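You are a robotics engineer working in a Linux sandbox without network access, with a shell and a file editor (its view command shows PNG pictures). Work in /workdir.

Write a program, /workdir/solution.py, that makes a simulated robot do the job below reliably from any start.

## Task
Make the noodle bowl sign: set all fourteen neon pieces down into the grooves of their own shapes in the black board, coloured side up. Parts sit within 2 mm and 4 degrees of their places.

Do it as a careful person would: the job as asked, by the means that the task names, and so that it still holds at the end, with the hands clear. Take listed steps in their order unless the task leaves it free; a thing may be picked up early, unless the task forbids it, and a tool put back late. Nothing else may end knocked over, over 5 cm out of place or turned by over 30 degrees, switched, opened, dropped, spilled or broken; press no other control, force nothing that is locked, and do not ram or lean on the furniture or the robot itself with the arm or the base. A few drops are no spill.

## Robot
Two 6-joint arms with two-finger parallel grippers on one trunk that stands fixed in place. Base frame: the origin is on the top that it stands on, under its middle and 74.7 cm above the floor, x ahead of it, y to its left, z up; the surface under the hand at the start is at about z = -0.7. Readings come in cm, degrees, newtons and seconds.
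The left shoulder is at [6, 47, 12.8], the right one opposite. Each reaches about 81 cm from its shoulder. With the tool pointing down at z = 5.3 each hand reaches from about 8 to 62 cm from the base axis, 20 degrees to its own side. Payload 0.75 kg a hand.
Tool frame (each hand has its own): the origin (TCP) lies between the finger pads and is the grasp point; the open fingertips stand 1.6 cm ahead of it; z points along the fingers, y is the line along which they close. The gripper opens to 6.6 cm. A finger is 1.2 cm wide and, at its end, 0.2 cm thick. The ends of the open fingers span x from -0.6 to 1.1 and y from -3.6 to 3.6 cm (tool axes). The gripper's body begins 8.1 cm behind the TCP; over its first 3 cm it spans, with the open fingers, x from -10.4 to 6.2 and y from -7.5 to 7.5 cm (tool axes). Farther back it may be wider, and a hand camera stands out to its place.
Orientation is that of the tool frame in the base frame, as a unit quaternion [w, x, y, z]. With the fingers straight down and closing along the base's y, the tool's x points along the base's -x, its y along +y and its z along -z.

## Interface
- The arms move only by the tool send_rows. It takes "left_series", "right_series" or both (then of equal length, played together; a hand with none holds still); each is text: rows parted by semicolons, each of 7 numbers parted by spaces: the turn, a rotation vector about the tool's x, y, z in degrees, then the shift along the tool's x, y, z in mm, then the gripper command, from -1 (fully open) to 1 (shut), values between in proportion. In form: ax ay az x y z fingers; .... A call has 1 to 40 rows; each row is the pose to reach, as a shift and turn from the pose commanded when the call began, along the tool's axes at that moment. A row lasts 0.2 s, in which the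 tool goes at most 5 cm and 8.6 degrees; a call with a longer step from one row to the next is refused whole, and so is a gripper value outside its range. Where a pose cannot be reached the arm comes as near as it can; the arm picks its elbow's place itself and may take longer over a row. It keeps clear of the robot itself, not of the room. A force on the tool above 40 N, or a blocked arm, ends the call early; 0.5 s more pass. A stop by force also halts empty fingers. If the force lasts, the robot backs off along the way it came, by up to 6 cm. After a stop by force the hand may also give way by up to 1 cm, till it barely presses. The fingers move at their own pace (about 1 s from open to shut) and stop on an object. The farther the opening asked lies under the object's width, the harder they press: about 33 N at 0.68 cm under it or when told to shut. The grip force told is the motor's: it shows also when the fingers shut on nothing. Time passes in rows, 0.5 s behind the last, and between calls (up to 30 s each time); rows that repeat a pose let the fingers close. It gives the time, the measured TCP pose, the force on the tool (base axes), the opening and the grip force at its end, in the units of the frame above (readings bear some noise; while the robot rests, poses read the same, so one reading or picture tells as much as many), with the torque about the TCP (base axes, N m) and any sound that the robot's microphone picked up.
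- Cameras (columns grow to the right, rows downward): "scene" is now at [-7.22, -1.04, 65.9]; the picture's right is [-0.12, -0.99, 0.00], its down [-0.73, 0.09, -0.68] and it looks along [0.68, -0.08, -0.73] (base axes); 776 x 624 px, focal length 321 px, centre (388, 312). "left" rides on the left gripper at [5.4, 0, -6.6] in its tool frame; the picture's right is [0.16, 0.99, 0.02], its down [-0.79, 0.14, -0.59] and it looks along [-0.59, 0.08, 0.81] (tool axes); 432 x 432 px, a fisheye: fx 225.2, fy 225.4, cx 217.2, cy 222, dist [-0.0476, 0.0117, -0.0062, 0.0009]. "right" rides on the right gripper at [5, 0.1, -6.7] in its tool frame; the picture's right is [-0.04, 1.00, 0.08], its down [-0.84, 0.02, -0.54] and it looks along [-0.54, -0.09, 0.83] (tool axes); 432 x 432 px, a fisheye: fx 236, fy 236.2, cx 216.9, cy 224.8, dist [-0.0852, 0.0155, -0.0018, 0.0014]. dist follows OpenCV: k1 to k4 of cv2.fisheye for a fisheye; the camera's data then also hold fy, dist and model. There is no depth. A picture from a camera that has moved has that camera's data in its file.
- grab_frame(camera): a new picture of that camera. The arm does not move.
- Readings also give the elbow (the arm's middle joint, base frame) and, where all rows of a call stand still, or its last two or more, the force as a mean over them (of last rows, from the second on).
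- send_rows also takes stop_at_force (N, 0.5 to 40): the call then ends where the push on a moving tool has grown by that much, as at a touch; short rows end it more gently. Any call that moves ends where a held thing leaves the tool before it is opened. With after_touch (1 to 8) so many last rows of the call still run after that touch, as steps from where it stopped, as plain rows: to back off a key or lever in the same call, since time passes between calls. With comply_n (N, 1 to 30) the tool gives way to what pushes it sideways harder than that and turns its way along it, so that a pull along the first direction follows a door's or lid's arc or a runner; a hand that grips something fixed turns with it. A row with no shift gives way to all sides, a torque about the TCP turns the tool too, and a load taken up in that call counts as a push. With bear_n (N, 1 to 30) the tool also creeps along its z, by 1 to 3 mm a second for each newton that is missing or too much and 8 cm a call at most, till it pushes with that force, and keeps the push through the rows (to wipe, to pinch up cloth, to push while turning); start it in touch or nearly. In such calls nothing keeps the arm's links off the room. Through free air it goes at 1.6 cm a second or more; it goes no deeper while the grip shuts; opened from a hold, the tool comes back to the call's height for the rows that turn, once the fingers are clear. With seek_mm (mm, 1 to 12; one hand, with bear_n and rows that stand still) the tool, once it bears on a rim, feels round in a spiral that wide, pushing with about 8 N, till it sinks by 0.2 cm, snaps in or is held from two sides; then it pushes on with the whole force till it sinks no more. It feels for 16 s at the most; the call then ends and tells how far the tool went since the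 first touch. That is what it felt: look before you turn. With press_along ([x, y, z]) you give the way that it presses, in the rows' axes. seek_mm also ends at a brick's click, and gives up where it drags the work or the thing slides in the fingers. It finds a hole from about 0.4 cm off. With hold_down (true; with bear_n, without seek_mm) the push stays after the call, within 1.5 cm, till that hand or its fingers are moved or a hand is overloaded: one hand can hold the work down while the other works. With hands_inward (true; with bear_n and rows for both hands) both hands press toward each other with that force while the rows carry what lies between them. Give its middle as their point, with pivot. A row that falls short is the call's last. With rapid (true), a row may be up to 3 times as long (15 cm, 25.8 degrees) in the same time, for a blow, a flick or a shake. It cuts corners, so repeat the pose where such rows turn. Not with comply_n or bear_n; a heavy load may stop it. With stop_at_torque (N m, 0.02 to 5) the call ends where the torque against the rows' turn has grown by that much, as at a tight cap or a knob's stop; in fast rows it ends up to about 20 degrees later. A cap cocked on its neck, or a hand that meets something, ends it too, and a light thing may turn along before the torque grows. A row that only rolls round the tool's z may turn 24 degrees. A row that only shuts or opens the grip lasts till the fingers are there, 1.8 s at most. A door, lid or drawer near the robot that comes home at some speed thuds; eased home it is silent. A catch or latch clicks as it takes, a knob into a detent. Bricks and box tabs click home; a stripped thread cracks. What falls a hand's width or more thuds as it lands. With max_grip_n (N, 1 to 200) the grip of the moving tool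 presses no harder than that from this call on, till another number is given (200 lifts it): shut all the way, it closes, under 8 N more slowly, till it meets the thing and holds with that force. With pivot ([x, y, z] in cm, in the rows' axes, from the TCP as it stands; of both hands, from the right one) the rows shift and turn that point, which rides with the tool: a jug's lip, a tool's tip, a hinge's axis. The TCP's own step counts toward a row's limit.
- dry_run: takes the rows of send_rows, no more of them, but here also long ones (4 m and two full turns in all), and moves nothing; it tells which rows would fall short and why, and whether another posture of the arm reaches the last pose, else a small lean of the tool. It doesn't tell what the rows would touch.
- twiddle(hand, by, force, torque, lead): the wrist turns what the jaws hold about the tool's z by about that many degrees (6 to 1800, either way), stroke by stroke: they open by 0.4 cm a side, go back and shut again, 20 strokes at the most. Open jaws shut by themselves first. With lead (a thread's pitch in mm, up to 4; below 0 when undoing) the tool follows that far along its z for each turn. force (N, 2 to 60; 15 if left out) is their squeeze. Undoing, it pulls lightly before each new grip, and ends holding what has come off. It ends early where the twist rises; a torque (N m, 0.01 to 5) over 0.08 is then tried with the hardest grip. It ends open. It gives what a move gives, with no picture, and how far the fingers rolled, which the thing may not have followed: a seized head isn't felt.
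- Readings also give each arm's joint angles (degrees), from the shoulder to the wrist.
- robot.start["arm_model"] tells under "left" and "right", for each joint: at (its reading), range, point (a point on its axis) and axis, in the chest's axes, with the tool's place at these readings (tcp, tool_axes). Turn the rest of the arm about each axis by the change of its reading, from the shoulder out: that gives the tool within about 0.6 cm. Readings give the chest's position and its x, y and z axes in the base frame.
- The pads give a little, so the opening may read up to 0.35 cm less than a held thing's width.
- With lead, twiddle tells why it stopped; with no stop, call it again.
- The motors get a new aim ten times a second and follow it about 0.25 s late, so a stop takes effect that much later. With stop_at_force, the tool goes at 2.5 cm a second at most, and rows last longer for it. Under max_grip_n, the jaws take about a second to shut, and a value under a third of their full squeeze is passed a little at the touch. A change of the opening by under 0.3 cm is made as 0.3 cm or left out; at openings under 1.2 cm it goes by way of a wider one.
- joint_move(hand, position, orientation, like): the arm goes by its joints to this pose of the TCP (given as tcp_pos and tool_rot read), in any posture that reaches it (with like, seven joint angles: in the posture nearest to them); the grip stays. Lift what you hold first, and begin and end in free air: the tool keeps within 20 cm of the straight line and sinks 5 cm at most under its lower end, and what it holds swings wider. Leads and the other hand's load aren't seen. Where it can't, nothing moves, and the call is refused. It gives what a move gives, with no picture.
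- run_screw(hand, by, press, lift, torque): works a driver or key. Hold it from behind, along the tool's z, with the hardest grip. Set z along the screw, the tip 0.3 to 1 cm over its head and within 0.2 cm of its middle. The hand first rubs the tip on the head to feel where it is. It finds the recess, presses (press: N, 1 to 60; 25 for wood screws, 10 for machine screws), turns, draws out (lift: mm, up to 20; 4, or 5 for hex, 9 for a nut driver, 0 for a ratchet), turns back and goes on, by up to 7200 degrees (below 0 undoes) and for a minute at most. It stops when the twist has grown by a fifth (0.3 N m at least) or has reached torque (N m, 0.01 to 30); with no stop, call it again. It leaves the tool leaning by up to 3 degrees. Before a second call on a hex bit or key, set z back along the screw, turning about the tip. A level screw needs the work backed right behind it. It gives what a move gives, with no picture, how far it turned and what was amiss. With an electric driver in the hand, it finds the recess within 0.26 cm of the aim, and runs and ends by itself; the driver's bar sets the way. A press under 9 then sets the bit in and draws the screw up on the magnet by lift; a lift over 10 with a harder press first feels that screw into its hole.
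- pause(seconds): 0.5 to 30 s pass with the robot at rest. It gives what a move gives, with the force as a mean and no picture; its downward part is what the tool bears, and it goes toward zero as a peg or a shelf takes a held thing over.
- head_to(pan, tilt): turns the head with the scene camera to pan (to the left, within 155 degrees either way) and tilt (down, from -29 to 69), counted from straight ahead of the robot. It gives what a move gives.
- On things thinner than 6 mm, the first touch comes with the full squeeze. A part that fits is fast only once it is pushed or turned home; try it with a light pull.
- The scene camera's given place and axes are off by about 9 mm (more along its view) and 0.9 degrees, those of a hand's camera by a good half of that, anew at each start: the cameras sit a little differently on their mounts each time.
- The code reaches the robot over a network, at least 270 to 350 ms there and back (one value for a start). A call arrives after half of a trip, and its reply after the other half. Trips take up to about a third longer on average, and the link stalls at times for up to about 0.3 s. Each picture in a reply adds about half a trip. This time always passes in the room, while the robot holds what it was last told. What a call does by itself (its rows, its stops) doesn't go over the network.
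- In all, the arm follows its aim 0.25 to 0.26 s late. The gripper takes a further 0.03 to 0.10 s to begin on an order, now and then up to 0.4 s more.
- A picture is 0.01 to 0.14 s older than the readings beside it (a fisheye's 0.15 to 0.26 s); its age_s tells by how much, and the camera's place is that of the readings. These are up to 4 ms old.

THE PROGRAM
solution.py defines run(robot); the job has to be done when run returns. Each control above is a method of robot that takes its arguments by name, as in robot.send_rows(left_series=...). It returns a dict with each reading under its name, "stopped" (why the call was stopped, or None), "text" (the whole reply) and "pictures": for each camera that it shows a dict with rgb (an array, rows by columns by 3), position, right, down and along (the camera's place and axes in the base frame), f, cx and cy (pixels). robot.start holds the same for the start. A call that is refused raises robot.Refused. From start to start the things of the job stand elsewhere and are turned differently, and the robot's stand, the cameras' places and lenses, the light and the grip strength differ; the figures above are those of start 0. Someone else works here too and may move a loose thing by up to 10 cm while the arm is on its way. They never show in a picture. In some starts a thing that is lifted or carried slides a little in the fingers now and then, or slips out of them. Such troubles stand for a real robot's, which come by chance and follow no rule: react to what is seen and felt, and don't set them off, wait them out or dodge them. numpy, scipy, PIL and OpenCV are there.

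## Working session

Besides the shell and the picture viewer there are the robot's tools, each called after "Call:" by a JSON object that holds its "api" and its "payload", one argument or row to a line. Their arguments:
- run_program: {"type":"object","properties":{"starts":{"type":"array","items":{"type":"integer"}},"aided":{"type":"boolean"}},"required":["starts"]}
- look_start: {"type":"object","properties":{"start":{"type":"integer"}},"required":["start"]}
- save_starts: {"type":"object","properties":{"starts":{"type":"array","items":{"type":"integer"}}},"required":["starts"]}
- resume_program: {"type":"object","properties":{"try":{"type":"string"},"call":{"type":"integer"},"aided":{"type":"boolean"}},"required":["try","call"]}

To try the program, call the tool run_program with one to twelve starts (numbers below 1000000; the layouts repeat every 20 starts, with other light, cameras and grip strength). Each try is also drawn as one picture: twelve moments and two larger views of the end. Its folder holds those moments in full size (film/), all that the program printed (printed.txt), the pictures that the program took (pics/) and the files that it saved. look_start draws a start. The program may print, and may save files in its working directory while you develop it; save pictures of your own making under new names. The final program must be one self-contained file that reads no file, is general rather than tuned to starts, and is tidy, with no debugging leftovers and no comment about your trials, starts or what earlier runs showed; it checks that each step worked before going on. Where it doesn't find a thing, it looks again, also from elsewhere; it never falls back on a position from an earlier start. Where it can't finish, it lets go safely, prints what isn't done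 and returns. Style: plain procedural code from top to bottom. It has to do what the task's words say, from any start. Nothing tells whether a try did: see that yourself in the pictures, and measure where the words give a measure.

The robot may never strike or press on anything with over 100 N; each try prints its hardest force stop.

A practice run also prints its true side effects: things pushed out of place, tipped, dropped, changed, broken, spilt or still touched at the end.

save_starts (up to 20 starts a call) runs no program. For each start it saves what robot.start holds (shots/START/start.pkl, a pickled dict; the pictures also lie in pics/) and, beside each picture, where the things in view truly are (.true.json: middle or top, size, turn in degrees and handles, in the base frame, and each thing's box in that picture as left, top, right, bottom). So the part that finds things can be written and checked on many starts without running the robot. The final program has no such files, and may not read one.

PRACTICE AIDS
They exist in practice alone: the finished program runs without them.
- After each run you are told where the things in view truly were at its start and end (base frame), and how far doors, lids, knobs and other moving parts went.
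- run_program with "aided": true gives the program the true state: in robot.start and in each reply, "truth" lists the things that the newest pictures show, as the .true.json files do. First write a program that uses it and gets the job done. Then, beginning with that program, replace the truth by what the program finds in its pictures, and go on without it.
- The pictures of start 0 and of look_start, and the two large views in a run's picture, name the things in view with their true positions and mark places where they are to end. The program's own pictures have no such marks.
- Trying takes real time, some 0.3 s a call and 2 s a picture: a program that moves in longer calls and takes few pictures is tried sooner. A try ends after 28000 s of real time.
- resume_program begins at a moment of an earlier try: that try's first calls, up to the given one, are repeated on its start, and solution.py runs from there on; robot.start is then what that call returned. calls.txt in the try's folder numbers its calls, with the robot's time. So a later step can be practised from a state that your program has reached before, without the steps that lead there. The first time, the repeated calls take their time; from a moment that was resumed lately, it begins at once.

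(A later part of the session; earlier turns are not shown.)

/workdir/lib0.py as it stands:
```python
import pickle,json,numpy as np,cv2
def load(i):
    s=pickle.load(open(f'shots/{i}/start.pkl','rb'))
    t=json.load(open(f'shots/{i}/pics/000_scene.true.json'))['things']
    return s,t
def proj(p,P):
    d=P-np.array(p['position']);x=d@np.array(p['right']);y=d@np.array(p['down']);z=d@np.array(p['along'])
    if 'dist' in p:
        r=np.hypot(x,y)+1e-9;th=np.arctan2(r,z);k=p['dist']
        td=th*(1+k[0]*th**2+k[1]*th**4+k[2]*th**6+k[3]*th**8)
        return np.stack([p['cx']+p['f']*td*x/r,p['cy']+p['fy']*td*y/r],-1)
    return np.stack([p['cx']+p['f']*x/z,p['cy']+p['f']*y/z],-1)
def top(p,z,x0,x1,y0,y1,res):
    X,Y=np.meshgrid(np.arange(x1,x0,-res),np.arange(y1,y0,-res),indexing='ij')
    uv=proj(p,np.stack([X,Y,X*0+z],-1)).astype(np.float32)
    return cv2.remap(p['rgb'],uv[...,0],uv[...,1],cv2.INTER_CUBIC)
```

```bash
cd /workdir && cat src/e_plan.py src/f_look.py
```

```text
# ---------------------------------------------------------------- planning

TIP_HEIGHT = 0.85
# The hand's (tilt along the piece, roll across it) as it comes to grip; shutting jaws roll the piece into line.
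LEANS = np.array([(0, 0), (12, 0), (24, 0), (30, 0), (35, 0), (-12, 0), (-24, 0), (-32, 0), (0, 18), (0, -18)]) * DEG
GAPS = (0.3, 0.45, 0.65)
# In the tool's frame: where the pads pinch, and the lowest corners of the gripper's body and camera.
PAD = (0.4, 0, 1.1)
BODY_CORNERS = np.array([(-10.4, -3, -8.1), (-10.4, 3, -8.1), (0, -7.5, -8.1), (0, 7.5, -8.1), (7.5, 0, -6.6)])


def grips_of(shape):
    """Where a piece can be pinched: (frame on its sole with y across the jaws, width)."""
    if shape["kind"] == "accent hook":
        spots = [((-0.52, -0.23), 45 * DEG, 3.3)]
    else:
        spots = []
        for line in KINDS[shape["kind"]][2]:
            nodes, along, _, _ = mitre(line)
            places = [(nodes[0] + 0.45 * along[0], along[0]), (nodes[-1] - 0.45 * along[-1], along[-1])]
            places += [(point, way) for a, b, way in zip(nodes, nodes[1:], along) for point in spread(a, b, 0.3, 0.9)]
            spots += [(point[:2], np.arctan2(way[1], way[0]), 2 * HALF_WIDTH) for point, way in places]
    return [(flat(*np.multiply(spot, shape["scale"]), 0, yaw + flip), width * shape["scale"])
            for spot, yaw, width in spots for flip in (0, np.pi)]


def finger_room(frame, width, points):
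    """For each of GAPS, how far the fingers stay from these points when opened by that gap on either side."""
    local = abs(apply(inv(frame), points))
    middles = width / 2 + np.array(GAPS)[:, None] + 0.22
    beside, across = local[:, 0] - 0.75, abs(local[:, 1] - middles) - 0.22
    return np.hypot(np.maximum(beside, 0), np.maximum(across, 0)).min(1, initial=1.0)


def holds_of(shape):
    """Ways to hold a piece, each with the tool's pose in the piece's frame and a cost."""
    holds = []
    for frame, width in grips_of(shape):
        room = finger_room(frame, width, shape["sole"])
        spine = apply(inv(frame), shape["spine"])
        moment = norm(spine.mean(0)) * len(spine) / 100
        if room.max() < 0.2 or moment > 5:
            continue
        hidden = (spine[:, 0] < 0.5).mean()
        for tilt, roll in LEANS:
            tool = pointing_down((0, 0, 0), 0, tilt)
            pad, *corners = apply(tool, [PAD, (-0.2, 0, 1.5), (1.0, 0, 1.5)])
            tool[:3, 3] = -pad[0], 0, TIP_HEIGHT * shape["scale"] - min(corner[2] for corner in corners)
            cost = 0.6 * moment + 1.5 * hidden ** 2 + (2 if tilt > 0 else 4) * abs(tilt) + 7 * abs(roll)
            holds.append({"frame": frame, "width": width, "room": room, "cost": cost, "holding": frame @ tool,
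                          "taking": frame @ tool @ pose(spin(0, roll), PAD) @ inv(pose(position=PAD))})
    return holds


def is_feasible(arm, tools):
    """Whether the arm reaches these tool poses, with the gripper's body clear of the pieces."""
    lowest = (tools[..., 2, :3] @ BODY_CORNERS.T).min(-1) + tools[..., 2, 3]
    return (slack_of(joints_for(arm, tools)) > -4 * DEG) & (lowest > 1.7)


def cost_at(arm, holds, stage, where, obstacles):
    """For each hold of a piece at this pose: what it costs in reach and finger room, and the best gap."""
    tools = where @ np.array([hold[stage] for hold in holds])
    slack = np.minimum(slack_of(joints_for(arm, tools)), slack_of(joints_for(arm, raised(tools, 4.5))))
    near = obstacles[norm(obstacles - where[:3, 3], axis=1) < 15]
    room = np.array([np.minimum(hold["room"], finger_room(where @ hold["frame"], hold["width"], near))
                     for hold in holds[::len(LEANS)]]).repeat(len(LEANS), axis=0)
    cost = 2 * np.maximum(1 - slack / (20 * DEG), 0) ** 2 + 60 * np.maximum(0.55 - room.max(1), 0) ** 2
    return np.where((slack > 0) & is_feasible(arm, tools), cost, np.inf), np.array(GAPS)[room.argmax(1)]


def others_of(job, piece):
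    return [other for other in job["pieces"] if other is not piece and other["pose"] is not None]


def soles_of(pieces):
    return np.vstack([np.zeros((0, 3)), *(apply(piece["pose"], piece["shape"]["sole"]) for piece in pieces)])


def seats_for(job, piece):
    """The empty grooves of a piece's shape: (index, pose), once for each way round that it fits."""
    taken = [other["groove"] for other in others_of(job, piece)]
    return [(index, seat_of(index, job["scale"]) @ flat(0, 0, 0, turn))
            for index, groove in enumerate(GROOVES) if groove[0] == piece["shape"]["kind"] and index not in taken
            for turn in ((0, np.pi) if piece["shape"]["half_turn"] else (0,))]


def plan_move(job, piece, start, goals):
    """The cheapest way for one arm to take a piece from the start to one of the (groove, pose) goals, or None."""
    holds, obstacles, best = piece["holds"], soles_of(others_of(job, piece)), None
    for arm in job["arms"]:
        picking, pick_gaps = cost_at(arm, holds, "taking", start, obstacles)
        if np.isinf(picking.min()):
            continue
        for groove, goal in goals:
            placing, place_gaps = cost_at(arm, holds, "holding", goal, obstacles)
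            costs = picking + placing + [hold["cost"] for hold in holds] + 0.3 * arm["parked"]
            k = costs.argmin()
            if costs[k] < (best["cost"] if best else np.inf):
                best = {"cost": costs[k], "piece": piece, "arm": arm, "hold": holds[k], "groove": groove, "goal": goal,
                        "pick_opening": holds[k]["width"] + 2 * pick_gaps[k],
                        "place_opening": holds[k]["width"] + 2 * place_gaps[k]}
    return best


def resting_places(job, piece):
    """Poses between the arms at which a piece lies flat on top of the board, clear of the other pieces."""
    shape, others, walls = piece["shape"], cKDTree(soles_of(others_of(job, piece))), cKDTree(job["board"]["points"])
    places = []
    for x in np.arange(20, 48, 2.0):
        for y in np.arange(-10, 11, 4.0):
            for yaw in np.arange(0, 180 if shape["half_turn"] else 360, 30) * DEG:
                where = flat(*apply(job["base"], (x, y, 0))[:2], 0, yaw)
                spine = apply(where, shape["spine"])
                if on_board(spine, job["scale"], 2.0).all() and others.query(spine)[0].min() > 2.0:
                    borne = walls.query(spine)[0] > 0.75
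                    places.append((x / 100 - borne.mean() - 0.2 * borne[[0, -1]].mean(), where))
    return [where for _, where in sorted(places, key=lambda place: place[0])[:16]]


def plan_for(job, piece):
    """The next move of a piece: into a groove, or else to where it can be gripped anew. None if there is none."""
    seats = seats_for(job, piece)
    loose = cKDTree(soles_of([other for other in others_of(job, piece) if other["groove"] is None])[:, :2])
    uncovered = [seat for seat in seats if loose.query(apply(seat[1], piece["shape"]["spine"])[:, :2])[0].min() > 1]
    plans = [plan_move(job, piece, piece["pose"], uncovered)]
    if not plans[0]:
        for place in resting_places(job, piece):
            first = plan_move(job, piece, piece["pose"], [(None, place)])
            second = first and plan_move(job, piece, place, seats)
            plans.append(second and dict(first, cost=first["cost"] + second["cost"]))
    return min(filter(None, plans), key=lambda plan: plan["cost"], default=None)


def urgency_of(job, plan):
    """First clear the board; then come pieces that need room on it to rest, and the hook, which lies hemmed in."""
    shape, resting = plan["piece"]["shape"], plan["groove"] is None
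    if on_board(apply(plan["piece"]["pose"], shape["spine"]), job["scale"]).any():
        return 0, resting, -plan["piece"]["pose"][2, 3]
    return 1, -resting * shape["radius"], shape["kind"] != "accent hook", plan["arm"]["parked"], plan["cost"]

# ---------------------------------------------------------------- getting to know the work

# Views of the board for calibration: (ahead, toward the arm's own side, height, wrist twist, tilt, roll).
CALIBRATION_VIEWS = [(-3, 6, 18, 0, 0, 0), (-10, -6, 13, 50, 15, 10), (6, 10, 11, 100, -15, -10),
                     (-9, 12, 15, 150, 25, 0), (2, -4, 9, 140, 10, -12), (-8, 2, 8, 40, 0, 0),
                     (0, 19, 18, -20, -12, 0), (4, -2, 12, -70, -10, 12), (-10, 8, 10, -115, 0, -12),
                     (5, 3, 13, -155, 28, 5)]
# Rounds of views to search for pieces, first beside the board: (ahead, toward the arm's own side, wrist twist).
SEARCH_ROUNDS = [[(-6, 34, 0), (7, 34, 0)], [(0, 32, 80), (6, 8, 0), (-10, 8, 0)],
                 [(0, 46, 60), (18, 24, 0), (-20, 20, -60), (0, 20, -80)]]


def beside_board(job, arm, ahead, aside, height):
    """A point given from the board's middle, as the robot faces."""
    return at_height(job["base"][:3, :3] @ (ahead, -aside * arm["side"], 0), height)


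def facing_pose(arm, position, twist, tilt=0.0):
    """A downward tool pose; at a twist of zero its camera looks away from the shoulder."""
    inward = toward_shoulder(arm, position)
    return pointing_down(position, np.arctan2(inward[1], inward[0]) + twist, tilt)


def make_way(job, arm):
    """Park the other arm, or both if none is named."""
    for other in job["arms"]:
        if other is arm:
            other["parked"] = False
        elif not other["parked"]:
            spot = apply(other["base"], (30, -58 * other["side"], 22))
            other["parked"] = any(travel(other, facing_pose(other, spot, -other["side"] * other["joints"][5]))
                                  for _ in range(3))


def locate_board(job):
    """Find the board with the scene camera; its size is a first guess, from the table's height."""
    for pan, tilt in ((0, 52), (12, 58), (-12, 46)):
        job["robot"].head_to(pan=pan, tilt=tilt)
        view = make_view(job["robot"].grab_frame(camera="scene")["pictures"]["scene"])
        fit = find_board(view)
        if fit:
            job["scale"] = np.clip((view["told"][2, 3] - 0.8) / fit["camera"][2, 3], 0.88, 1.12)
            for holder in (job, *job["arms"]):
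                holder["base"] = pose(fit["camera"][:3, :3], fit["camera"][:3, 3] * job["scale"]) @ inv(view["told"])
            return True
    return False


def calibrate(job, arm):
    """Fit this arm's model to views of the board from all sides."""
    make_way(job, arm)
    for ahead, aside, height, twist, tilt, roll in CALIBRATION_VIEWS:
        spot = beside_board(job, arm, ahead, aside, height)
        travel(arm, facing_pose(arm, spot, twist * DEG, tilt * DEG) @ pose(spin(0, roll * DEG)))
        view, board = hand_view(arm), build_board(job["scale"])
        fit = find_hand_camera(view, board)
        note("cal", fit and (fit["hits"], round(fit["share"], 2)))  #dev
        if fit:
            if arm["white"] is None:
                arm["white"] = groove_colour(dict(view, pose=fit["camera"]), board)
            note_sighting(arm, view, fit, job["scale"])
            job["scale"] = solve_models(job["arms"], job["scale"], 0.02)
    return len(arm["sightings"]) > 5

# ---------------------------------------------------------------- keeping track of the board and the pieces


def blank_out(view, pieces, margin=2):
    return without(view, [(piece["shape"]["blocks"], piece["pose"]) for piece in pieces], margin)


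def fit_sign(job, views):
    """The fit of the sign as far as it is built: the board's rim, its empty grooves and its seated pieces."""
    known = others_of(job, None)
    boards = [(blank_out(view, known, 7), visible_board_edges(job["board"], view["pose"][:3, 3])) for view in views]
    seated = [(blank_out(view, others_of(job, piece)), piece) for view in views for piece in known
              if piece["groove"] is not None and is_below([view], piece, 1.6)]

    def measure(where, reach):
        parts = [measure_board(view, edges, where, reach) for view, edges in boards]
        for view, piece in seated:
            points, gain, offsets = measure_piece(view, piece["shape"], where @ piece["pose"], reach)
            parts.append((apply(piece["pose"], points[::2]), gain[::2] @ piece["pose"][:3, :3].T, offsets[::2]))
        return parts

    return fit_pose(np.eye(4), measure, (0.25, 0.25, 0.1, 0.2 * DEG, 0.2 * DEG, 1 * DEG), (12, 10, 8, 6, 5, 4),
                    at_height(views[0]["pose"][:3, 3], 0))


def shift_frame(job, slide):
    """The board has slid: give all that does not lie on it in its new frame."""
    back = inv(flat(*slide[:2, 3], 0, yaw_of(slide)))
    for holder in (job, *job["arms"]):
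        holder["base"] = back @ holder["base"]
    for piece in others_of(job, None):
        if not on_board(piece["pose"][:3, 3], job["scale"]):
            piece["pose"] = back @ piece["pose"]


def track_board(job, views):
    """The board lies loose, so follow it in every view of it. False if it is plainly not where it was."""
    fit = fit_sign(job, views)
    note("track", fit["hits"], round(fit["share"], 2), fit["moved"] * [10, 10, 10, 57, 57, 57])  #dev
    if fit["hits"] > 80 and fit["share"] > 0.6:
        shift_frame(job, fit["pose"])
        for view in views:
            view["pose"] = inv(fit["pose"]) @ view["pose"]
    return fit["count"] < 80 or fit["share"] > 0.35


def is_below(views, piece, slant):
    """Whether one of the cameras looks down on a piece, at most this far aside for each cm of its height."""
    return any(norm((piece["pose"] - view["pose"])[:2, 3]) < slant * view["pose"][2, 3] for view in views)


def seat_under(job, piece, where):
    """(groove, seat) if a piece at this pose lies all the way down in a groove, else (None, None)."""
    ridge = at_height(piece["shape"]["spine"], 1.4 * job["scale"])
    for groove, seat in seats_for(job, piece):
        off = apply(where, ridge) - apply(seat, ridge)
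        if norm(off, axis=1).max() < 2: note("  off", piece["shape"]["kind"], groove, 10 * np.array([norm(off[:, :2], axis=1).max(), off[:, 2].min(), off[:, 2].max()]), round(lean_of(where) / DEG))  #dev
        if norm(off[:, :2], axis=1).max() < 0.3 and off[:, 2].max() < 0.4:
            return groove, seat
    return None, None


def record_piece(job, piece, where):
    """Note a piece's measured pose; a slight lean is put down to the measuring."""
    groove, seat = seat_under(job, piece, where)
    if lean_of(where) < 6 * DEG and np.ptp(apply(where, piece["shape"]["spine"])[:, 2]) < 0.3:
        where = flat(*apply(where, (0, 0, 1.4)) - (0, 0, 1.4), yaw_of(where))
    piece.update(pose=where if groove is None else seat, groove=groove, checked=True, doubted=False)


def find_piece(job, piece, views):
    """The best fit of a piece anywhere in a pair of views, even across known pieces, or None.

    An empty groove is not taken for a white piece, nor the end of a half hidden rim bar for the foot bar."""
    shape, clear = piece["shape"], [blank_out(view, others_of(job, piece)) for view in views]
    searched = without(clear[0], [(job["board"]["blocks"], np.eye(4))], 1) if shape["colour"] == "white" else clear[0]
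    sure = []
    for fit in filter(None, (confirm_piece(clear, shape, where) for where in match_piece(searched, shape))):
        whole = np.mean([judge(view, shape, fit["pose"]) for view in views], axis=0).min() > 0.75
        if whole and fit["share"] > 0.7 and (fit["ending"] > 0 or shape["kind"] != "foot bar"):
            sure.append(fit)
    return max(sure, key=lambda fit: fit["share"] * fit["seen"], default=None)


def update_piece(job, piece, views, aimed):
    """Measure a piece anew if it should show in this pair of views; search them for it if it is not there.

    Views that were not aimed at it can only bear out what is known, or cast doubt on it."""
    shape, where, fit = piece["shape"], piece["pose"], None
    if where is not None:
        if min(judge(view, shape, where)[0] for view in views) < 0.6 or not is_below(views, piece, 0.9):
            return
        clear = [blank_out(view, others_of(job, piece)) for view in views]
        fit = confirm_piece(clear, shape, where)
        there = max(judge(view, shape, where)[1] for view in clear) > 0.75 and ending_of(clear, shape, where) >= 0
        keep("piece", clear, piece, LAST[0])  #dev
        if aimed: note("aimed")  #dev
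        if not fit: note("UNCONFIRMED", shape["kind"], piece["groove"], aimed, there, np.array([LAST[0][k] for k in ("seen", "filled", "ending")]), round(LAST[0]["share"], 2), round(LAST[0]["pose"][2, 3], 1))  #dev
        if not aimed and (there or piece["groove"] is not None):
            piece["doubted"] |= not fit or seat_under(job, piece, fit["pose"])[0] != piece["groove"]
            piece["checked"] |= not piece["doubted"]
            return
    old = fit  #dev
    fit = fit or find_piece(job, piece, views)
    if fit and not old: note("found", shape["kind"], round(fit["share"], 2), fit["pose"][:3, 3], round(lean_of(fit["pose"]) / DEG)); keep("found", views, piece, fit)  #dev
    if fit:
        record_piece(job, piece, fit["pose"])
    elif not aimed:
        piece.update(pose=None, groove=None)


def view_pair(arm, tool):
    """This tool pose swung to either side about the spot below it, and leaning as far as the arm's reach needs."""
    spot = at_height(tool[:3, 3], 0)
    pair = np.array([swung(tool, spot, way * 14 * DEG * unit(at_height(tool[:3, 0], 0))) for way in (-1, 1)])
    axis = np.cross((0, 0, 1), toward_shoulder(arm, spot))
    pairs = np.array([swung(pair, spot, lean * DEG * axis) for lean in sorted(range(-30, 41, 2), key=abs)])
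    return pairs[np.minimum(slack_of(joints_for(arm, pairs)).min(1), 0).argmax()]


def look(job, arm, tool, wanted=None):
    """Take a picture from either side of this tool pose and bring all that they show up to date."""
    make_way(job, arm)
    views = []
    for side in view_pair(arm, tool):
        if not travel(arm, side):
            return
        views.append(hand_view(arm))
    if on_board(tool[:3, 3], job["scale"]):
        track_board(job, views)
    keep("look", views, None, None)  #dev
    for piece in sorted(job["pieces"], key=lambda piece: piece is not wanted):
        update_piece(job, piece, views, piece is wanted)


def pose_over(arm, piece, height):
    """A downward tool pose over the middle of a piece, turned along its length."""
    spot = at_height(apply(piece["pose"], piece["shape"]["spine"].mean(0)), height)
    length, inward = piece["pose"][:, piece["shape"]["span"].argmax()], toward_shoulder(arm, spot)
    twist = np.arctan2(length[1], length[0]) - np.arctan2(inward[1], inward[0])
    return facing_pose(arm, spot, (twist + np.pi / 2) % np.pi - np.pi / 2, 10 * DEG)


def examine(job, piece, arm, tool):
    """Look at a piece from above, first with the tool turned like this one, then from higher up.
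    Tells whether it was seen; if not, it counts as missing."""
    radius = piece["shape"]["radius"]
    piece["checked"] = False
    for spot in (pose(tool[:3, :3], pose_over(arm, piece, 6 + radius)[:3, 3]), pose_over(arm, piece, 15 + radius / 2)):
        look(job, arm, spot, piece)
        if piece["checked"]:
            return True
    note("LOST", piece["shape"]["kind"])  #dev
    piece.update(pose=None, groove=None)
    return False


def search(job):
    """Look over the trays, the board and around them, till no piece is missing."""
    for spots in SEARCH_ROUNDS:
        for arm in sorted(job["arms"], key=lambda arm: arm["parked"]):
            for ahead, aside, twist in spots:
                if len(others_of(job, None)) == len(GROOVES):
                    return
                look(job, arm, facing_pose(arm, beside_board(job, arm, ahead, aside, 20), twist * DEG, 8 * DEG))
```

```bash
cd /workdir && cat src/g_job.py devtail.py x_drop.py; cat ed.py
```

```text
# ---------------------------------------------------------------- picking and placing

CARRY_HEIGHT = 2.8
MOST_TRIES = 8
MOST_SEARCHES = 5


def is_held(plan):
    return abs(plan["arm"]["width"] + 0.1 - plan["hold"]["width"]) < 0.4


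def release(arm, opening):
    """Ease off, part the fingers a little and draw them up."""
    follow(arm, [tool_of(arm)] * 2)
    set_fingers(arm, opening)
    fly(arm, between(tool_of(arm), raised(tool_of(arm), 2.5), 0.6))


def grip(job, plan):
    """Close the fingers on a piece, after a last look at it. Tells whether they hold it."""
    piece, arm, tool = plan["piece"], plan["arm"], plan["hold"]["taking"]
    make_way(job, arm)
    if not travel(arm, raised(piece["pose"] @ tool, 2.6)):
        return False
    view = blank_out(hand_view(arm), others_of(job, piece))
    fit = confirm_piece([view], piece["shape"], piece["pose"])
    seen, filled = judge(view, piece["shape"], piece["pose"])
    note("close", bool(fit), LAST[0]["hits"], round(LAST[0]["share"], 2), round(seen, 2), round(filled, 2), LAST[0]["moved"] * [10, 10, 10, 57, 57, 57])  #dev
    keep("close", [view], piece, LAST[0])  #dev
    if fit:
        piece["pose"] = fit["pose"]
    elif seen > 0.3 and filled < 0.5 and piece["tries"] % 2:
        return False
    target = piece["pose"] @ tool
    above = raised(target, 1.4)
    if not (set_fingers(arm, plan["pick_opening"]) and go_straight(arm, above, 0.4) and settle(arm, above, 3)
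            and go_straight(arm, target, 0.4) and settle(arm, target, 3)):
        note("NOT DOWN", six(inv(target) @ tool_of(arm)))  #dev
        return False
    set_fingers(arm, 0.0)
    note("shut", arm["width"], six(inv(target) @ tool_of(arm)))  #dev
    plan["held"] = pose(position=(inv(tool_of(arm)) @ target)[:3, 3] * [1, 0, 1]) @ inv(plan["hold"]["holding"])
    if not is_held(plan):
        release(arm, plan["pick_opening"])
        return False
    return True


def carry(plan, goal):
    """Lift the held piece, level it and take it to above the goal, turning it the way that the wrist allows."""
    arm, held = plan["arm"], plan["held"]
    start, goal = tool_of(arm) @ held, flat(*goal[:2, 3], CARRY_HEIGHT, yaw_of(goal))
    clear = raised(start, np.clip(CARRY_HEIGHT - start[2, 3], 0, 1.5))
    level = flat(*start[:2, 3], CARRY_HEIGHT, yaw_of(start))
    first, last = arm["joints"], joints_for(arm, goal @ inv(held))
    rough = arm["side"] * (last[0] - last[5] - first[0] + first[5])
    turn = (yaw_of(goal) - yaw_of(start) - rough + np.pi) % (2 * np.pi) - np.pi + rough
    count = 2 + int(1.3 * max(norm((goal - level)[:3, 3]) / 2.5, abs(turn) / (6 * DEG)))
    shares = np.linspace(0, 1, count + 1)
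    shares -= 0.3 * np.sin(2 * np.pi * shares) / (2 * np.pi)
    path = [*between(start, clear, 0.6), *between(clear, level, 0.8), level,
            *(flat(*(level + share * (goal - level))[:3, 3], yaw_of(start) + share * turn) for share in shares), goal]
    return fly(arm, path @ inv(held)) and is_held(plan)


def check_aim(job, plan):
    """See how the piece sits in the fingers and where the board lies below it."""
    piece, arm = plan["piece"], plan["arm"]
    view = hand_view(arm)
    piece["pose"] = tool_of(arm) @ plan["held"]
    fit = fit_piece([view], piece["shape"], piece["pose"], (0.35, 0.15, 0.15, 3 * DEG, 5 * DEG, 2.5 * DEG),
                    (20, 16, 12, 8, 6, 4, 3, 2, 2), apply(inv(plan["held"]), PAD))
    note("held", fit["hits"], round(fit["share"], 2), fit["moved"] * [10, 10, 10, 57, 57, 57], fit["doubt"] * [10, 10, 10, 57, 57, 57])  #dev
    keep("held", [view], piece, fit)  #dev
    if fit["share"] > 0.6:
        piece["pose"], plan["held"] = fit["pose"], inv(tool_of(arm)) @ fit["pose"]
    return track_board(job, [view])


def rub(plan, middle, radii, push):
    """Move the held piece round a pose in a spiral, swivelling it and bearing down on it.

    Returns how far it has sunk below the board's top, or None if the move was cut short."""
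    arm, steps = plan["arm"], np.arange(17)
    swivel = 0.7 / max(5, plan["piece"]["shape"]["radius"])
    path = [middle @ flat(radius * np.cos(k), radius * np.sin(k), 0, swivel * radius * np.sin(1.7 * k))
            for k, radius in zip(steps, np.interp(steps, (0, 2, 13, 16), (0, *radii, 0)))]
    if follow(arm, path @ inv(plan["held"]), pushes=np.interp(steps, (0, 3), (0, push))) and is_held(plan):
        note("WIGGLE" if push < 4 else "press", six(inv(raised(plan["goal"], -plan["goal"][2, 3])) @ tool_of(arm) @ plan["held"]))  #dev
        return -(tool_of(arm) @ plan["held"])[2, 3]
    return None


def work_in(plan, top):
    """Feel for the groove in widening circles, and ease the piece down to its floor."""
    for radii in ((0.04, 0.17), (0.16, 0.3), (0.26, 0.42)):
        depth = rub(plan, raised(top, -0.15), radii, 3)
        if depth is not None and depth > 0.13:
            here = tool_of(plan["arm"]) @ plan["held"]
            depth = rub(plan, flat(*here[:2, 3], -GROOVE_DEPTH, yaw_of(top)), (0.1, 0.08), 4)
        if depth is None or depth > 0.37:
            return


def put(job, plan):
    """Bring the held piece to its goal and lower it there. Tells whether it has come down on the board."""
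    arm, top = plan["arm"], raised(plan["goal"], -plan["goal"][2, 3])
    if not (carry(plan, top) and check_aim(job, plan) and is_feasible(arm, plan["goal"] @ inv(plan["held"]))
            and go_straight(arm, raised(top, 0.7) @ inv(plan["held"]), 0.5) and is_held(plan)):
        return False
    check_aim(job, plan)
    settle(arm, raised(top, 0.25) @ inv(plan["held"]), 2)
    if not is_held(plan):
        return False
    if plan["groove"] is None:
        return follow(arm, [raised(top, height) @ inv(plan["held"]) for height in (0.1, 0, -0.15, -0.15)])
    work_in(plan, top)
    return True


def move_piece(job, plan):
    """Carry out a plan and look at what came of it. A piece that cannot be put at its goal goes back."""
    piece, arm = plan["piece"], plan["arm"]
    note("=====", piece["shape"]["kind"], arm["hand"], plan["groove"], round(plan["cost"], 1), "tilt", round(np.arcsin(plan["hold"]["taking"][2, 0]) / DEG), round(np.arcsin(plan["hold"]["taking"][2, 1]) / DEG), "lean", round(lean_of(piece["pose"]) / DEG), piece["pose"][:3, 3])  #dev
    for other in job["pieces"]:
        other["checked"] = False
    if not grip(job, plan):
        note("GRIP FAILED")  #dev
        return
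    origin, opening = piece["pose"], plan["place_opening"]
    if not put(job, plan) and is_held(plan):
        note("PUT FAILED, back")  #dev
        opening = plan["pick_opening"]
        if carry(plan, origin):
            go_straight(arm, origin @ plan["hold"]["taking"], 0.4)
    piece["pose"] = tool_of(arm) @ plan["held"]
    if arm["width"] > 0.4:
        release(arm, max(opening, arm["width"] + 0.6))
    else:
        print(f"The {piece['shape']['kind']} slipped out of the fingers.")
        piece["pose"] = flat(*piece["pose"][:2, 3], level_at(piece["pose"][:3, 3], job["scale"]), yaw_of(piece["pose"]))
    examine(job, piece, arm, tool_of(arm))
    if piece["groove"] != plan["groove"]:
        note("NOT SEATED")  #dev
        for hold in piece["holds"]:
            hold["cost"] += 0.5 * (norm(hold["frame"] - plan["hold"]["frame"]) < 1)

# ---------------------------------------------------------------- the job


def make_pieces(scale):
    shapes = sorted((build_shape(groove[0], scale) for groove in GROOVES), key=lambda shape: -len(shape["spine"]))
    return [{"shape": shape, "holds": holds_of(shape), "pose": None, "groove": None, "checked": False,
             "doubted": False, "tries": 0} for shape in shapes]


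def build_sign(job):
    """Seat piece after piece, till all have been seen in their grooves since anything was last touched."""
    searches, missing_before = 0, 0
    for _ in range(100):
        known = others_of(job, None)
        missing = len(GROOVES) - len(known)
        missing_before = min(missing_before, missing)
        plans = [plan_for(job, piece) for piece in known if piece["groove"] is None and piece["tries"] < MOST_TRIES]
        plan = min(filter(None, plans), key=lambda plan: urgency_of(job, plan), default=None)
        unchecked = [piece for piece in known if not piece["checked"]]
        if searches < MOST_SEARCHES and missing > (missing_before if plan or unchecked else 0):
            note("SEARCH", missing)  #dev
            search(job)
            searches, missing_before = searches + 1, len(GROOVES) - len(others_of(job, None))
        elif plan:
            piece = plan["piece"]
            piece["tries"] += 1
            if examine(job, piece, plan["arm"], piece["pose"] @ plan["hold"]["taking"]) and piece["groove"] is None:
                plan = plan_for(job, piece)
                if plan:
                    move_piece(job, plan)
        elif unchecked:
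            piece = max(unchecked, key=lambda piece: piece["pose"][0, 3])
            spot = piece["pose"][:3, 3]
            arm = min(job["arms"], key=lambda arm: norm(apply(arm["base"], shoulder_of(arm["side"])) - spot))
            note("check", piece["shape"]["kind"])  #dev
            examine(job, piece, arm, pose_over(arm, piece, 0))
        else:
            return


def run(robot):
    job = {"robot": robot, "arms": [make_arm(robot, hand) for hand in ("left", "right")], "pieces": []}
    for arm in job["arms"]:
        restate_command(arm)
    make_way(job, None)
    if locate_board(job) and all(calibrate(job, arm) for arm in job["arms"]):
        job.update(board=build_board(job["scale"]), pieces=make_pieces(job["scale"]))
        watch(job)  #dev
        build_sign(job)
    else:
        print("The board could not be found and measured.")
    make_way(job, None)
    filled = [piece["groove"] for piece in job["pieces"]]
    empty = [groove[0] for index, groove in enumerate(GROOVES) if index not in filled]
    print("Not done, not seated: " + ", ".join(empty) if empty else "All fourteen pieces are seated.")


# ======== development wrapper
import pickle as _pk, time as _tm, traceback as _tb
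np.set_printoptions(linewidth=200, suppress=True, precision=1, floatmode='fixed')
_LOG = open('notes.txt', 'w'); _KEEP = []; _CALLS = []; _JOB = []
def six(T): return to_six(T) * [10, 10, 10, 1 / DEG, 1 / DEG, 1 / DEG]
def note(*a): print(len(_CALLS), *a, file=_LOG, flush=True)
def watch(job):
    _JOB.append(job); note('scale', job['scale'])
    for a in job['arms']: note(a['hand'], a['model'] / np.where(MODEL_SIGMA < .2, DEG, .1))
LAST = []
def keep(tag, views, piece, fit):
    vs = [dict({k: x for k, x in v.items() if k not in ('rgb', 'grey', 'free', 'maps')}, free=np.packbits(v['free'])) for v in views]
    j = _JOB[0]
    _KEEP.append(dict(tag=tag, call=views[-1].get('call'), views=vs, kind=piece and piece['shape']['kind'], scale=j['scale'], pose=piece and piece['pose'], fit=fit, base=j['base'],
                      others=[(p['shape']['kind'], p['pose'], p['groove']) for p in j['pieces'] if p is not piece]))
_make_view = make_view
def make_view(p): return dict(_make_view(p), call=len(_CALLS))
class _Robot:
    def __init__(s, r): s._r = r; s.start = r.start; s.Refused = r.Refused
    def __getattr__(s, n):
        def f(**kw):
            try: r = getattr(s._r, n)(**kw)
            except s.Refused as e:
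                note('REFUSED', n, e); raise
            d = {k: v for k, v in r.items() if k != 'pictures'}
            for c, p in (r.get('pictures') or {}).items(): d['pic'] = dict(p, rgb=cv2.imencode('.png', p['rgb'])[1])
            _CALLS.append((n, kw, d))
            if r.get('stopped'): note('STOPPED', n, r['stopped'])
            if 'out of reach' in r.get('text', ''): note('STOPPED short', r['text'].split('as the arm can:')[1][:90])
            return r
        return f
_run = run
def run(robot):
    t = _tm.time()
    try:
        _run(_Robot(robot))
        if 'truth' in robot.start: _Robot(robot).grab_frame(camera='scene')
    except Exception: note(_tb.format_exc()); print(_tb.format_exc()[-700:])
    arms = [{k: v for k, v in a.items() if k != 'robot'} for j in _JOB for a in j['arms']]
    _pk.dump((_CALLS, _KEEP, arms), open('log.pkl', 'wb'))
    print('calls', len(_CALLS), 'real', round(_tm.time() - t))


_rng = None; _carry = carry; _fly = fly
def carry(plan, goal):
    global fly, _rng
    p = plan['piece']
    if _rng is None: _rng = np.random.default_rng(int(abs(p['pose'][0, 3]) * 1e4))
    if p.get('dropped') or _rng.random() > (0.9 if p['shape']['straight'] else 0.45): 
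        p['dropped'] = True
        return _carry(plan, goal)
    p['dropped'] = True
    def fly(arm, path):
        n = int(_rng.integers(4, len(path)))
        note('FORCED DROP', p['shape']['kind'], n, len(path))
        path = list(path[:n]) + [raised(path[n - 1], -0.5)] * 4
        _fly(arm, path, [0] * (n - 1) + [plan['hold']['width'] + 0.5] * 5)
        set_fingers(arm, plan['hold']['width'] + 0.5)
        _fly(arm, between(tool_of(arm), raised(tool_of(arm), 2.5), 1))
        set_fingers(arm, 0)
        return False
    r = _carry(plan, goal); fly = _fly
    return r
def sub(f,a,b):
    f='/workdir/src/'+f;s=open(f).read();assert s.count(a)==1,(f,a,s.count(a));open(f,'w').write(s.replace(a,b))
def cut(f,a,b,new):
    f='/workdir/src/'+f;s=open(f).read();i=s.index(a);j=s.index(b,i+1) if b else len(s);open(f,'w').write(s[:i]+new+s[j:])
```

```bash
cd /workdir && cat dev.py mkpairs.py t_pair.py t_pair2.py t_plan.py; ls pairs runs | head -80; nproc
```

```text
import glob,pickle,time,sys
exec(''.join(open(f).read()+'\n' for f in sorted(glob.glob('/workdir/src/*.py'))))
from lib0 import load
np.set_printoptions(linewidth=200,suppress=True,precision=2)
NM={'neon chopstick bar':'chopstick','neon letter p':'letter P','neon letter h':'letter H','neon letter o':'letter O'}
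_C={k:(lambda so:(so.min(0)+so.max(0))/2)(build_shape(k,1)['sole']) for k in KINDS}
def truth(t):
    b=t[0];sc=(b['size'][0]+b['size'][1])/70;B=flat(*b['centre'][:2],b['foot_top_z'][1],b['yaw']*DEG);out=[]
    for x in t:
        if x['name'].startswith('neon'):
            k=NM.get(x['name'],x['name'][5:]);c=_C[k]*sc
            out.append((k,inv(B)@flat(*x['centre'][:2],x['foot_top_z'][0],x['yaw']*DEG)@flat(-c[0],-c[1],0)))
    return sc,B,out
def six(T): return to_six(T)*[10,10,10,1/DEG,1/DEG,1/DEG]
def overlay(view,items=(),board=None,k=2,reach=3):
    im=view['rgb'].copy();im[view['free']==0]=im[view['free']==0]*.8+[0,0,50]
    im=cv2.resize(np.clip(im,0,255).astype(np.uint8),None,fx=k,fy=k,interpolation=cv2.INTER_CUBIC)
    def dots(px,off):
        for p,o in zip(px,off):
            cv2.circle(im,tuple(np.round(((p+.5)*k-.5)*8).astype(int)),6,(0,255,255) if abs(o)<.8 else (255,0,255) if np.isfinite(o) else (0,0,255),-1,cv2.LINE_AA,3)
    for sh,T in items:
        p,g,o=measure_piece(view,sh,T,reach);dots(pixels_of(view,apply(T,p)),o)
    if board:
        p,g,o=measure_board(view,visible_board_edges(board,view['pose'][:3,3]),np.eye(4),reach);dots(pixels_of(view,p),o)
    return im
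def sheet(ims,n,name='v/m.png'):
    ims=list(ims)
    while len(ims)%n: ims.append(ims[0]*0)
    cv2.imwrite(name,np.vstack([np.hstack(ims[i:i+n]) for i in range(0,len(ims),n)])[...,::-1])
def setview(e):
    v=make_view(dict(e['pic'],rgb=cv2.imdecode(e['pic']['rgb'],1)));v.update(pose=e['pose'],white=e['white'],free=np.unpackbits(e['free']).reshape(432,432));return v
import functools
shape_of=functools.lru_cache(None)(build_shape)
LAST=[]
def note(*a): pass
def keep(*a): pass
from show import *
import os
for run in sys.argv[1:]:
    C,K,A=loadrun(run);out=[];board=None;tr={}
    for i,c in enumerate(C):
        t=c[2].get('truth')
        if t and 'pic' in c[2]:
            b=[x for x in t if 'board' in x['name']]
            if b: board=b[0]
            if board: tr[i+1]=[board]+[x for x in t if x['name'].startswith('neon')]
    for k in K:
        if k['tag']!='look': continue
        t=tr[k['views'][-1]['call']];sc,B,P=truth(t)
        out.append(dict(run=run,call=k['call'],scale=k['scale'],others=k['others'],base=k['base'],true=[(kind,T,x['tilt']) for (kind,T),x in zip(P,t[1:])],views=[dict(kv,pic=C[kv['call']-1][2]['pic']) for kv in k['views']]))
    pickle.dump(out,open(f'pairs/{run}.pkl','wb'));print(run,len(out))
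import dev
from dev import *
cv2.setNumThreads(1)
def pview(kv):
    v=make_view(dict(kv['pic'],rgb=cv2.imdecode(kv['pic']['rgb'],1)));v.update(kv);v['free']=np.unpackbits(v['free']).reshape(432,432);return v
def fit_pose2(start, measure, sigma, reaches, pivot, swell):
    where, about = start, pose(position=pivot)
    prior = np.diag(1 / np.square([*sigma,swell]))
    sw=0
    for reach in reaches:
        points, gain, offsets = (np.concatenate(part) for part in zip(*measure(where, reach)))
        seen = np.isfinite(offsets)
        rows, found = np.hstack([gain, np.cross(points - pivot, gain),np.ones((len(gain),1))])[seen], offsets[seen]
        so_far = np.append(to_six(inv(start @ about) @ where @ about),0)
        step = np.zeros(7);step[6]=sw
        for width in np.linspace(0.6, 0.2, 4) * reach:
            weights = 1 / (1 + ((found - rows @ step) / width) ** 2) ** 2 / (0.5 * reach) ** 2
            certainty = (rows.T * weights) @ rows
            step = np.linalg.solve(certainty + prior, rows.T @ (weights * found) - prior @ so_far)
        where = where @ about @ from_six(step[:6]) @ inv(about);sw=step[6]
    hits = int((abs(found - rows @ step) < 0.4 * reach).sum())
    return {"pose": where, "count": len(offsets), "hits": hits, "share": hits / max(len(offsets), 1),"swell":sw}
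def variant(var,views,sh,T):
    roll=8*DEG;swell=1e-3;reaches=(14, 10, 8, 6, 4, 3, 2, 2)
    if 'r' in var and sh['straight']: roll=.5*DEG
    if 'R' in var and sh['kind'] not in ('bowl arc','letter P','letter H','letter O','accent hook'): roll=.5*DEG
    if 's' in var: swell=.5
    if '3' in var: reaches=(14,10,8,6,4,3,3,3)
    sig=[0.6,0.6,0.6,roll,8*DEG,8*DEG]
    if sh['kind']=='steam wave': sig[3],sig[4]=sig[4],sig[3]
    def mp(v,w,r):
        p,g,o=measure_piece(v,sh,w,r);t=np.where(p[:,2]<1.2*sh['scale'],.05 if 'u' in var else .25 if 'v' in var else .45 if 'w' in var else 1,1)
        return p,g*t[:,None],o*t
    if 'r' in var and sh['straight']: T=T@pose(position=(0,0,1))@pose(spin(0,-np.arcsin(T[2,1])))@pose(position=(0,0,-1))
    return fit_pose2(T,lambda w,r:[mp(v,w,r) for v in views],sig,reaches,(0,0,1),swell)
VARS=sys.argv[1:]
def one(f):
    out=[]
    for e in pickle.load(open(f,'rb')):
        if e['tilt']>1: continue
        views=[pview(kv) for kv in e['views']];sh=shape_of(e['kind'],e['scale']);T=e['true']
        if sh['half_turn'] and (T[:3,0]@e['pose'][:3,0])<0: T=T@flat(0,0,0,np.pi)
        seated=bool(on_board(T[:3,3],e['scale']) and T[2,3]<-.4)
        if seated: T=e['pose'] if abs(e['pose'][2,3]+.6*e['scale'])<1e-6 else flat(*T[:2,3],-.6*e['scale'],yaw_of(T))
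        ridge=at_height(sh['spine'],1.4*e['scale'])
        for var in VARS:
            fit=variant(var,views,sh,e['pose']);off=10*(apply(fit['pose'],ridge)-apply(T,ridge))
            out.append(dict(var=var,kind=e['kind'],run=e['run'],call=e['call'],seated=seated,xy=norm(off[:,:2],axis=1).max(),zmax=off[:,2].max(),zmean=off[:,2].mean(),zptp=np.ptp(off[:,2]),lean=lean_of(fit['pose'])/DEG,share=fit['share'],swell=fit['swell'],h=views[0]['pose'][2,3]))
    return out
if __name__=='__main__':
    from multiprocessing import Pool
    with Pool(2) as p: R=sum(p.map(one,sorted(glob.glob('pairs/*.pkl'))),[])
    pickle.dump(R,open('/tmp/R.pkl','wb'))
    np.set_printoptions(precision=1,floatmode='fixed')
    for kind in KINDS:
        for var in VARS:
            X=[r for r in R if r['kind']==kind and r['var']==var and r['seated']]
            g=lambda k,q: np.percentile([r[k] for r in X],q)
            print(f'{kind:12s}{var:4s}',len(X),'xy',g('xy',[50,95,100]),'zmax',g('zmax',[0,5,50,95,100]),'zmean',g('zmean',[0,50,100]),'ptp',g('zptp',[50,100]),'lean',g('lean',[50,100]),'sw',g('swell',[5,50,95]),'sh %.2f'%g('share',0))
from t_pair import *
board_of=functools.lru_cache(None)(build_board)
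def jobof(e):
    return dict(scale=e['scale'],board=board_of(e['scale']),base=e['base'],arms=[],pieces=[dict(shape=shape_of(k,e['scale']),pose=T,groove=g,checked=False) for k,T,g in e['others']])
def fit_sign2(job, views,sigma,reaches,pivot,skip=None):
    known = others_of(job, None)
    boards = [(blank_out(view, known, 7), visible_board_edges(job["board"], view["pose"][:3, 3])) for view in views]
    seated = [(blank_out(view, others_of(job, piece)), piece) for view in views for piece in known
              if piece["groove"] is not None and is_below(view, piece, 1.6)]
    def measure(where, reach):
        parts = [measure_board(view, edges, where, reach) for view, edges in boards]
        for view, piece in seated:
            points, gain, offsets = measure_piece(view, piece["shape"], where @ piece["pose"], reach)
            parts.append((apply(piece["pose"], points[::2]), gain[::2] @ piece["pose"][:3, :3].T, offsets[::2]))
        return parts
    return fit_pose(np.eye(4), measure, sigma, reaches,pivot)
def one(f):
    out=[]
    for e in pickle.load(open(f,'rb')):
        if not on_board(e['views'][0]['pose'][:3,3],e['scale'],-6): continue
        job=jobof(e);raw=[pview(kv) for kv in e['views']];reg=[];mv=[]
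        for v in raw:
            fit=fit_sign2(job,[v],np.repeat([.1,.3*DEG],3),(6,4,3,2),v['pose'][:3,3]);reg.append(dict(v,pose=inv(fit['pose'])@v['pose']));mv.append((fit['hits'],fit['share']))
        for p in others_of(job,None):
            sh=p['shape'];cand=[(norm((T-p['pose'])[:2,3]),T,t) for k,T,t in e['true'] if k==sh['kind']]
            if not cand: continue
            d,T,tilt=min(cand,key=lambda c:c[0])
            if d>1.5 or not on_board(T[:3,3],e['scale']): continue
            if sh['half_turn'] and (T[:3,0]@p['pose'][:3,0])<0: T=T@flat(0,0,0,np.pi)
            seated=bool(T[2,3]<-.4 and tilt<=1)
            if seated: T=min((s for g,s in seats_for(dict(job,pieces=[]),p)),key=lambda s:norm(s-T))
            ridge=at_height(sh['spine'],1.4*e['scale'])
            for var in VARS:
                views=[blank_out(v,others_of(job,p)) for v in (reg if 'g' in var else raw)]
                seen=[judge(v,sh,p['pose'])[0] for v in views]
                if min(seen)<.6 or not any(is_below(v,p,.9) for v in views): continue
                fit=variant(var,views,sh,p['pose']);off=10*(apply(fit['pose'],ridge)-apply(T,ridge))
                out.append(dict(var=var,kind=sh['kind'],run=e['run'],call=e['call'],seated=seated,first=p['groove'] is None,seen=min(seen),xy=norm(off[:,:2],axis=1).max(),zmax=off[:,2].max(),zmean=off[:,2].mean(),zptp=np.ptp(off[:,2]),lean=lean_of(fit['pose'])/DEG,share=fit['share'],swell=fit['swell'],h=views[0]['pose'][2,3],mv=mv,slant=min(norm((v['pose']-T)[:2,3])/v['pose'][2,3] for v in views)))
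    return out
if __name__=='__main__':
    from multiprocessing import Pool
    with Pool(2) as p: R=sum(p.map(one,sorted(glob.glob('pairs/*.pkl'))),[])
    pickle.dump(R,open('/tmp/R.pkl','wb'))
    np.set_printoptions(precision=1,floatmode='fixed')
    for first in (True,False):
      for kinds in (['bowl arc'],['rim bar','long bar'],['foot bar','chopstick'],['zigzag'],['steam wave'],['letter P','letter H','letter O','accent hook']):
        for var in VARS:
            X=[r for r in R if r['kind'] in kinds and r['var']==var and r['seated'] and r['first']==first]
            g=lambda k,q: np.percentile([r[k] for r in X],q)
            print(int(first),f'{kinds[0]:11s}{var:4s}',len(X),'xy',g('xy',[50,95,100]),'zmax',g('zmax',[0,5,50,95,100]),'zmean',g('zmean',[0,50,100]),'ptp',g('zptp',[50,100]),'lean',g('lean',[50,100]))
from dev import *
class R: pass
def one(i):
    rng=np.random.default_rng(i)
    s,t=load(i);sc,B,P=truth(t);rb=R();rb.start=s
    arms=[make_arm(rb,h) for h in('left','right')]
    for a in arms: a['base']=inv(B);a['model'][9:11]=rng.normal(0,3,2)*DEG
    job=dict(arms=arms,scale=sc,board=build_board(sc),base=inv(B),pieces=[dict(shape=build_shape(k,sc),pose=T,groove=None) for k,T in P])
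    for p in job['pieces']: p['holds']=holds_of(p['shape'])
    t0=time.time();o=[];rel=0
    for _ in range(40):
        plans=[plan_for(job,p) for p in job['pieces'] if p['groove'] is None]
        pl=min(filter(None,plans),key=lambda pl:urgency_of(job,pl),default=None)
        if not pl: break
        p=pl['piece'];h=pl['hold'];tilt=np.arcsin(h['taking'][2,0])/DEG;roll=np.arcsin(h['taking'][2,1])/DEG
        room=np.minimum(h['room'],finger_room(p['pose']@h['frame'],h['width'],soles_of(others_of(job,p)))).max()
        rel+=pl['groove'] is None
        vs=min(slack_of(joints_for(pl['arm'],view_pair(pl['arm'],pose((T@h['holding'])[:3,:3],at_height(apply(T,p['shape']['spine'].mean(0)),6+p['shape']['radius']))))).min() for T in (p['pose'],pl['goal']))/DEG
        if pl['cost']>(6+3*(pl['groove'] is None)) or abs(roll)>3 or room<.35 or vs<0: o.append('%s %s c%.1f t%.0f/%.0f r%.2f v%.0f%s'%(p['shape']['kind'],pl['arm']['hand'][0],pl['cost'],tilt,roll,room,vs,' RELAY'*(pl['groove'] is None)))
        p['pose']=pl['goal'];p['groove']=pl['groove']
        for a in arms: a['parked']=a is not pl['arm']
    return ' '.join(map(str,(i,len(P),'%.0fs'%(time.time()-t0),'relays',rel,'LEFT',[p['shape']['kind'] for p in job['pieces'] if p['groove'] is None],' | '.join(o))))
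from multiprocessing import Pool
with Pool(2) as p:
    for l in p.imap(one,range(int(sys.argv[1]),int(sys.argv[2]))): print(l,flush=True)
pairs:
009_start13.pkl
009_start19.pkl
009_start5.pkl
009_start6.pkl
009_start7.pkl
009_start9.pkl
011_start11.pkl
011_start2.pkl
011_start5.pkl

runs:
002_start1
003_start0
004_start0
004_start7
006_start0
006_start1
007_start0
007_start1
008_start13
008_start19
008_start2
008_start3
008_start5
008_start6
008_start7
008_start9
009_start13
009_start19
009_start5
009_start6
009_start7
009_start9
010_start0
011_start11
011_start14
011_start16
011_start19
011_start2
011_start5
2
```

```bash
cd /workdir && cat ev.py show.py drops.py lint.py
```

```text
"""Compact report of runs: end truth against the seats, and notable notes."""
from show import *
import re
from dev import _C
def score(t,sc):
    b=dict([x for x in t if 'board' in x['name']][0]);best=None
    for dy in np.arange(-.5,.51,.1):
        B=flat(*b['centre'][:2],b['centre'][2]+.6*sc,(b['yaw']+dy)*DEG);E=[]
        for x in t:
            if x['name'].startswith('neon'):
                k=NM.get(x['name'],x['name'][5:]);o=[]
                for i,g in enumerate(GROOVES):
                    if g[0]==k:
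                        S=B@seat_of(i,sc);d=np.array(x['centre'])-apply(S,_C[k]*sc+[0,0,.96*sc]);m=180 if KINDS[k][1] else 360
                        o.append((norm(d[:2])*10,d[2]*10,abs((x['yaw']-yaw_of(S)/DEG+m/2)%m-m/2),x.get('tilt',0),k))
                E.append(min(o))
        c=sum(min(e[0],3)**2 for e in E)
        if not best or c<best[0]: best=c,E
    E=best[1];a=np.array([e[:4] for e in E])
    return 'n %d xy %.1f z %.1f..%.1f yaw %.1f tilt %d '%(len(E),a[:,0].max(),a[:,1].min(),a[:,1].max(),a[:,2].max(),a[:,3].max())+str([e for e in E if e[0]>2 or e[1]>1.6 or e[2]>3 or e[3]>1])
if __name__=='__main__':
  for d in sorted(sum((glob.glob(f'runs/{a}*') for a in sys.argv[1:]),[]),key=lambda d:(d[:9],int(d.split('start')[1]))):
    N=open(d+'/notes.txt').read().splitlines();C,K,A=loadrun(d[5:])
    print('#',d[5:],'moves',sum('=====' in l for l in N),'wiggles',sum('WIGGLE' in l for l in N),'unconf',sum('UNCONF' in l for l in N),'checks',sum(' check ' in l for l in N),'calls',len(C),score(C[-1][2]['truth'],K[0]['scale']) if 'pic' in C[-1][2] and 'truth' in C[-1][2] else '')
    cur='';n=0
    for l in N:
        if '=====' in l: cur=l.split('===== ')[1].split(' [')[0]
        if re.search('FAIL|STOPPED|REFUSED|Error|LOST|NOT |SEARCH (?!14)',l):
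            n+=1
            if n<25: print('   ',cur,'::',l.replace('send_rows stopped ','')[:100])
from dev import *
def loadrun(run):
    C,K,A=pickle.load(open(f'runs/{run}/log.pkl','rb'));return C,K,A
def picof(C,i):
    p=dict(C[i][2]['pic']);p['rgb']=cv2.imdecode(p['rgb'],1);return p
def viewof(C,kv):
    v=make_view(picof(C,kv['call']-1));sh=v['free'].shape;v.update(kv);v['free']=np.unpackbits(v['free'])[:sh[0]*sh[1]].reshape(sh);return v
if __name__=='__main__':
    C,K,A=loadrun(sys.argv[1]);ims=[];n=len(sys.argv)-2;z=1.8 if n<=2 else 1.2 if n<=6 else 1
    for c in map(int,sys.argv[2:]):
        while 'pic' not in C[c-1][2]: c-=1
        ks=[(k,kv) for k in K for kv in k['views'] if kv['call']==c]
        if ks:
            ims.append(overlay(viewof(C,ks[0][1]),[(shape_of(k['kind'],k['scale']),k['fit']['pose'] if k['fit'] else k['pose']) for k,_ in ks if k['kind']],k=z))
        else: ims.append(cv2.resize(picof(C,c-1)['rgb'],None,fx=z,fy=z,interpolation=cv2.INTER_CUBIC))
        cv2.putText(ims[-1],str(c),(5,25),0,.8,(255,255,0),2)
    sheet(ims,min(n,2 if n<=2 else 3 if z>1 else 4))
from show import *
for d in sorted(sum((glob.glob(f'runs/{a}*') for a in sys.argv[1:]),[])):
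    N=open(d+'/notes.txt').read().splitlines();C,K,A=loadrun(d[5:]);print('#',d)
    seen=set();out=[]
    for i,c in enumerate(C):
        if 'pic' in c[2]:
            for x in c[2].get('truth',[]):
                if x['name'].startswith('neon') and x['tilt']>4:
                    key=(x['name'],round(x['tilt']/10),round(x['centre'][0]/2),round(x['centre'][1]/2))
                    if key not in seen and c[2][c[1]['camera']+'_gripper_width' if c[1]['camera']!='scene' else 'x'] if False else key not in seen:
                        w=[cc[2][c[1]['camera']+'_gripper_width'] for cc in C[:i] if c[1]['camera']+'_gripper_width' in cc[2]]
                        if w and w[-1]>5: seen.add(key);out.append('%d %s t%d z%.1f'%(i+1,x['name'][5:],x['tilt'],x['centre'][2]))
    print('  drops',[l.split()[0]+' '+' '.join(l.split()[3:-2]) for l in N if 'FORCED' in l])
    print('  ',' | '.join(out))
import ast,builtins,sys
src=open('solution.py').read();t=ast.parse(src)
names={n.id for n in ast.walk(t) if isinstance(n,ast.Name) and isinstance(n.ctx,ast.Load)}
top=set()
for n in t.body:
    if isinstance(n,(ast.FunctionDef,ast.ClassDef)): top.add(n.name)
    elif isinstance(n,ast.Assign): top|={x.id for tt in n.targets for x in ast.walk(tt) if isinstance(x,ast.Name)}
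    elif isinstance(n,(ast.Import,ast.ImportFrom)): top|={a.asname or a.name for a in n.names}
print('unused',top-names-{'run'})
for f in t.body:
    if isinstance(f,ast.FunctionDef):
        st={x.id for x in ast.walk(f) if isinstance(x,ast.Name) and isinstance(x.ctx,ast.Store)}|{a.arg for a in ast.walk(f) if isinstance(a,ast.arg)}|{x.name for x in ast.walk(f) if isinstance(x,(ast.FunctionDef,ast.ExceptHandler)) and x is not f and x.name}
        ld={x.id for x in ast.walk(f) if isinstance(x,ast.Name) and isinstance(x.ctx,ast.Load)}
        u=ld-st-top-set(dir(builtins));v=st-ld-{'_'};w=st&top
        if u or v or w: print(f.name,'undefined',u,'unused',v,'shadows',w)
print('long',[i+1 for i,l in enumerate(src.splitlines()) if len(l)>120])
```

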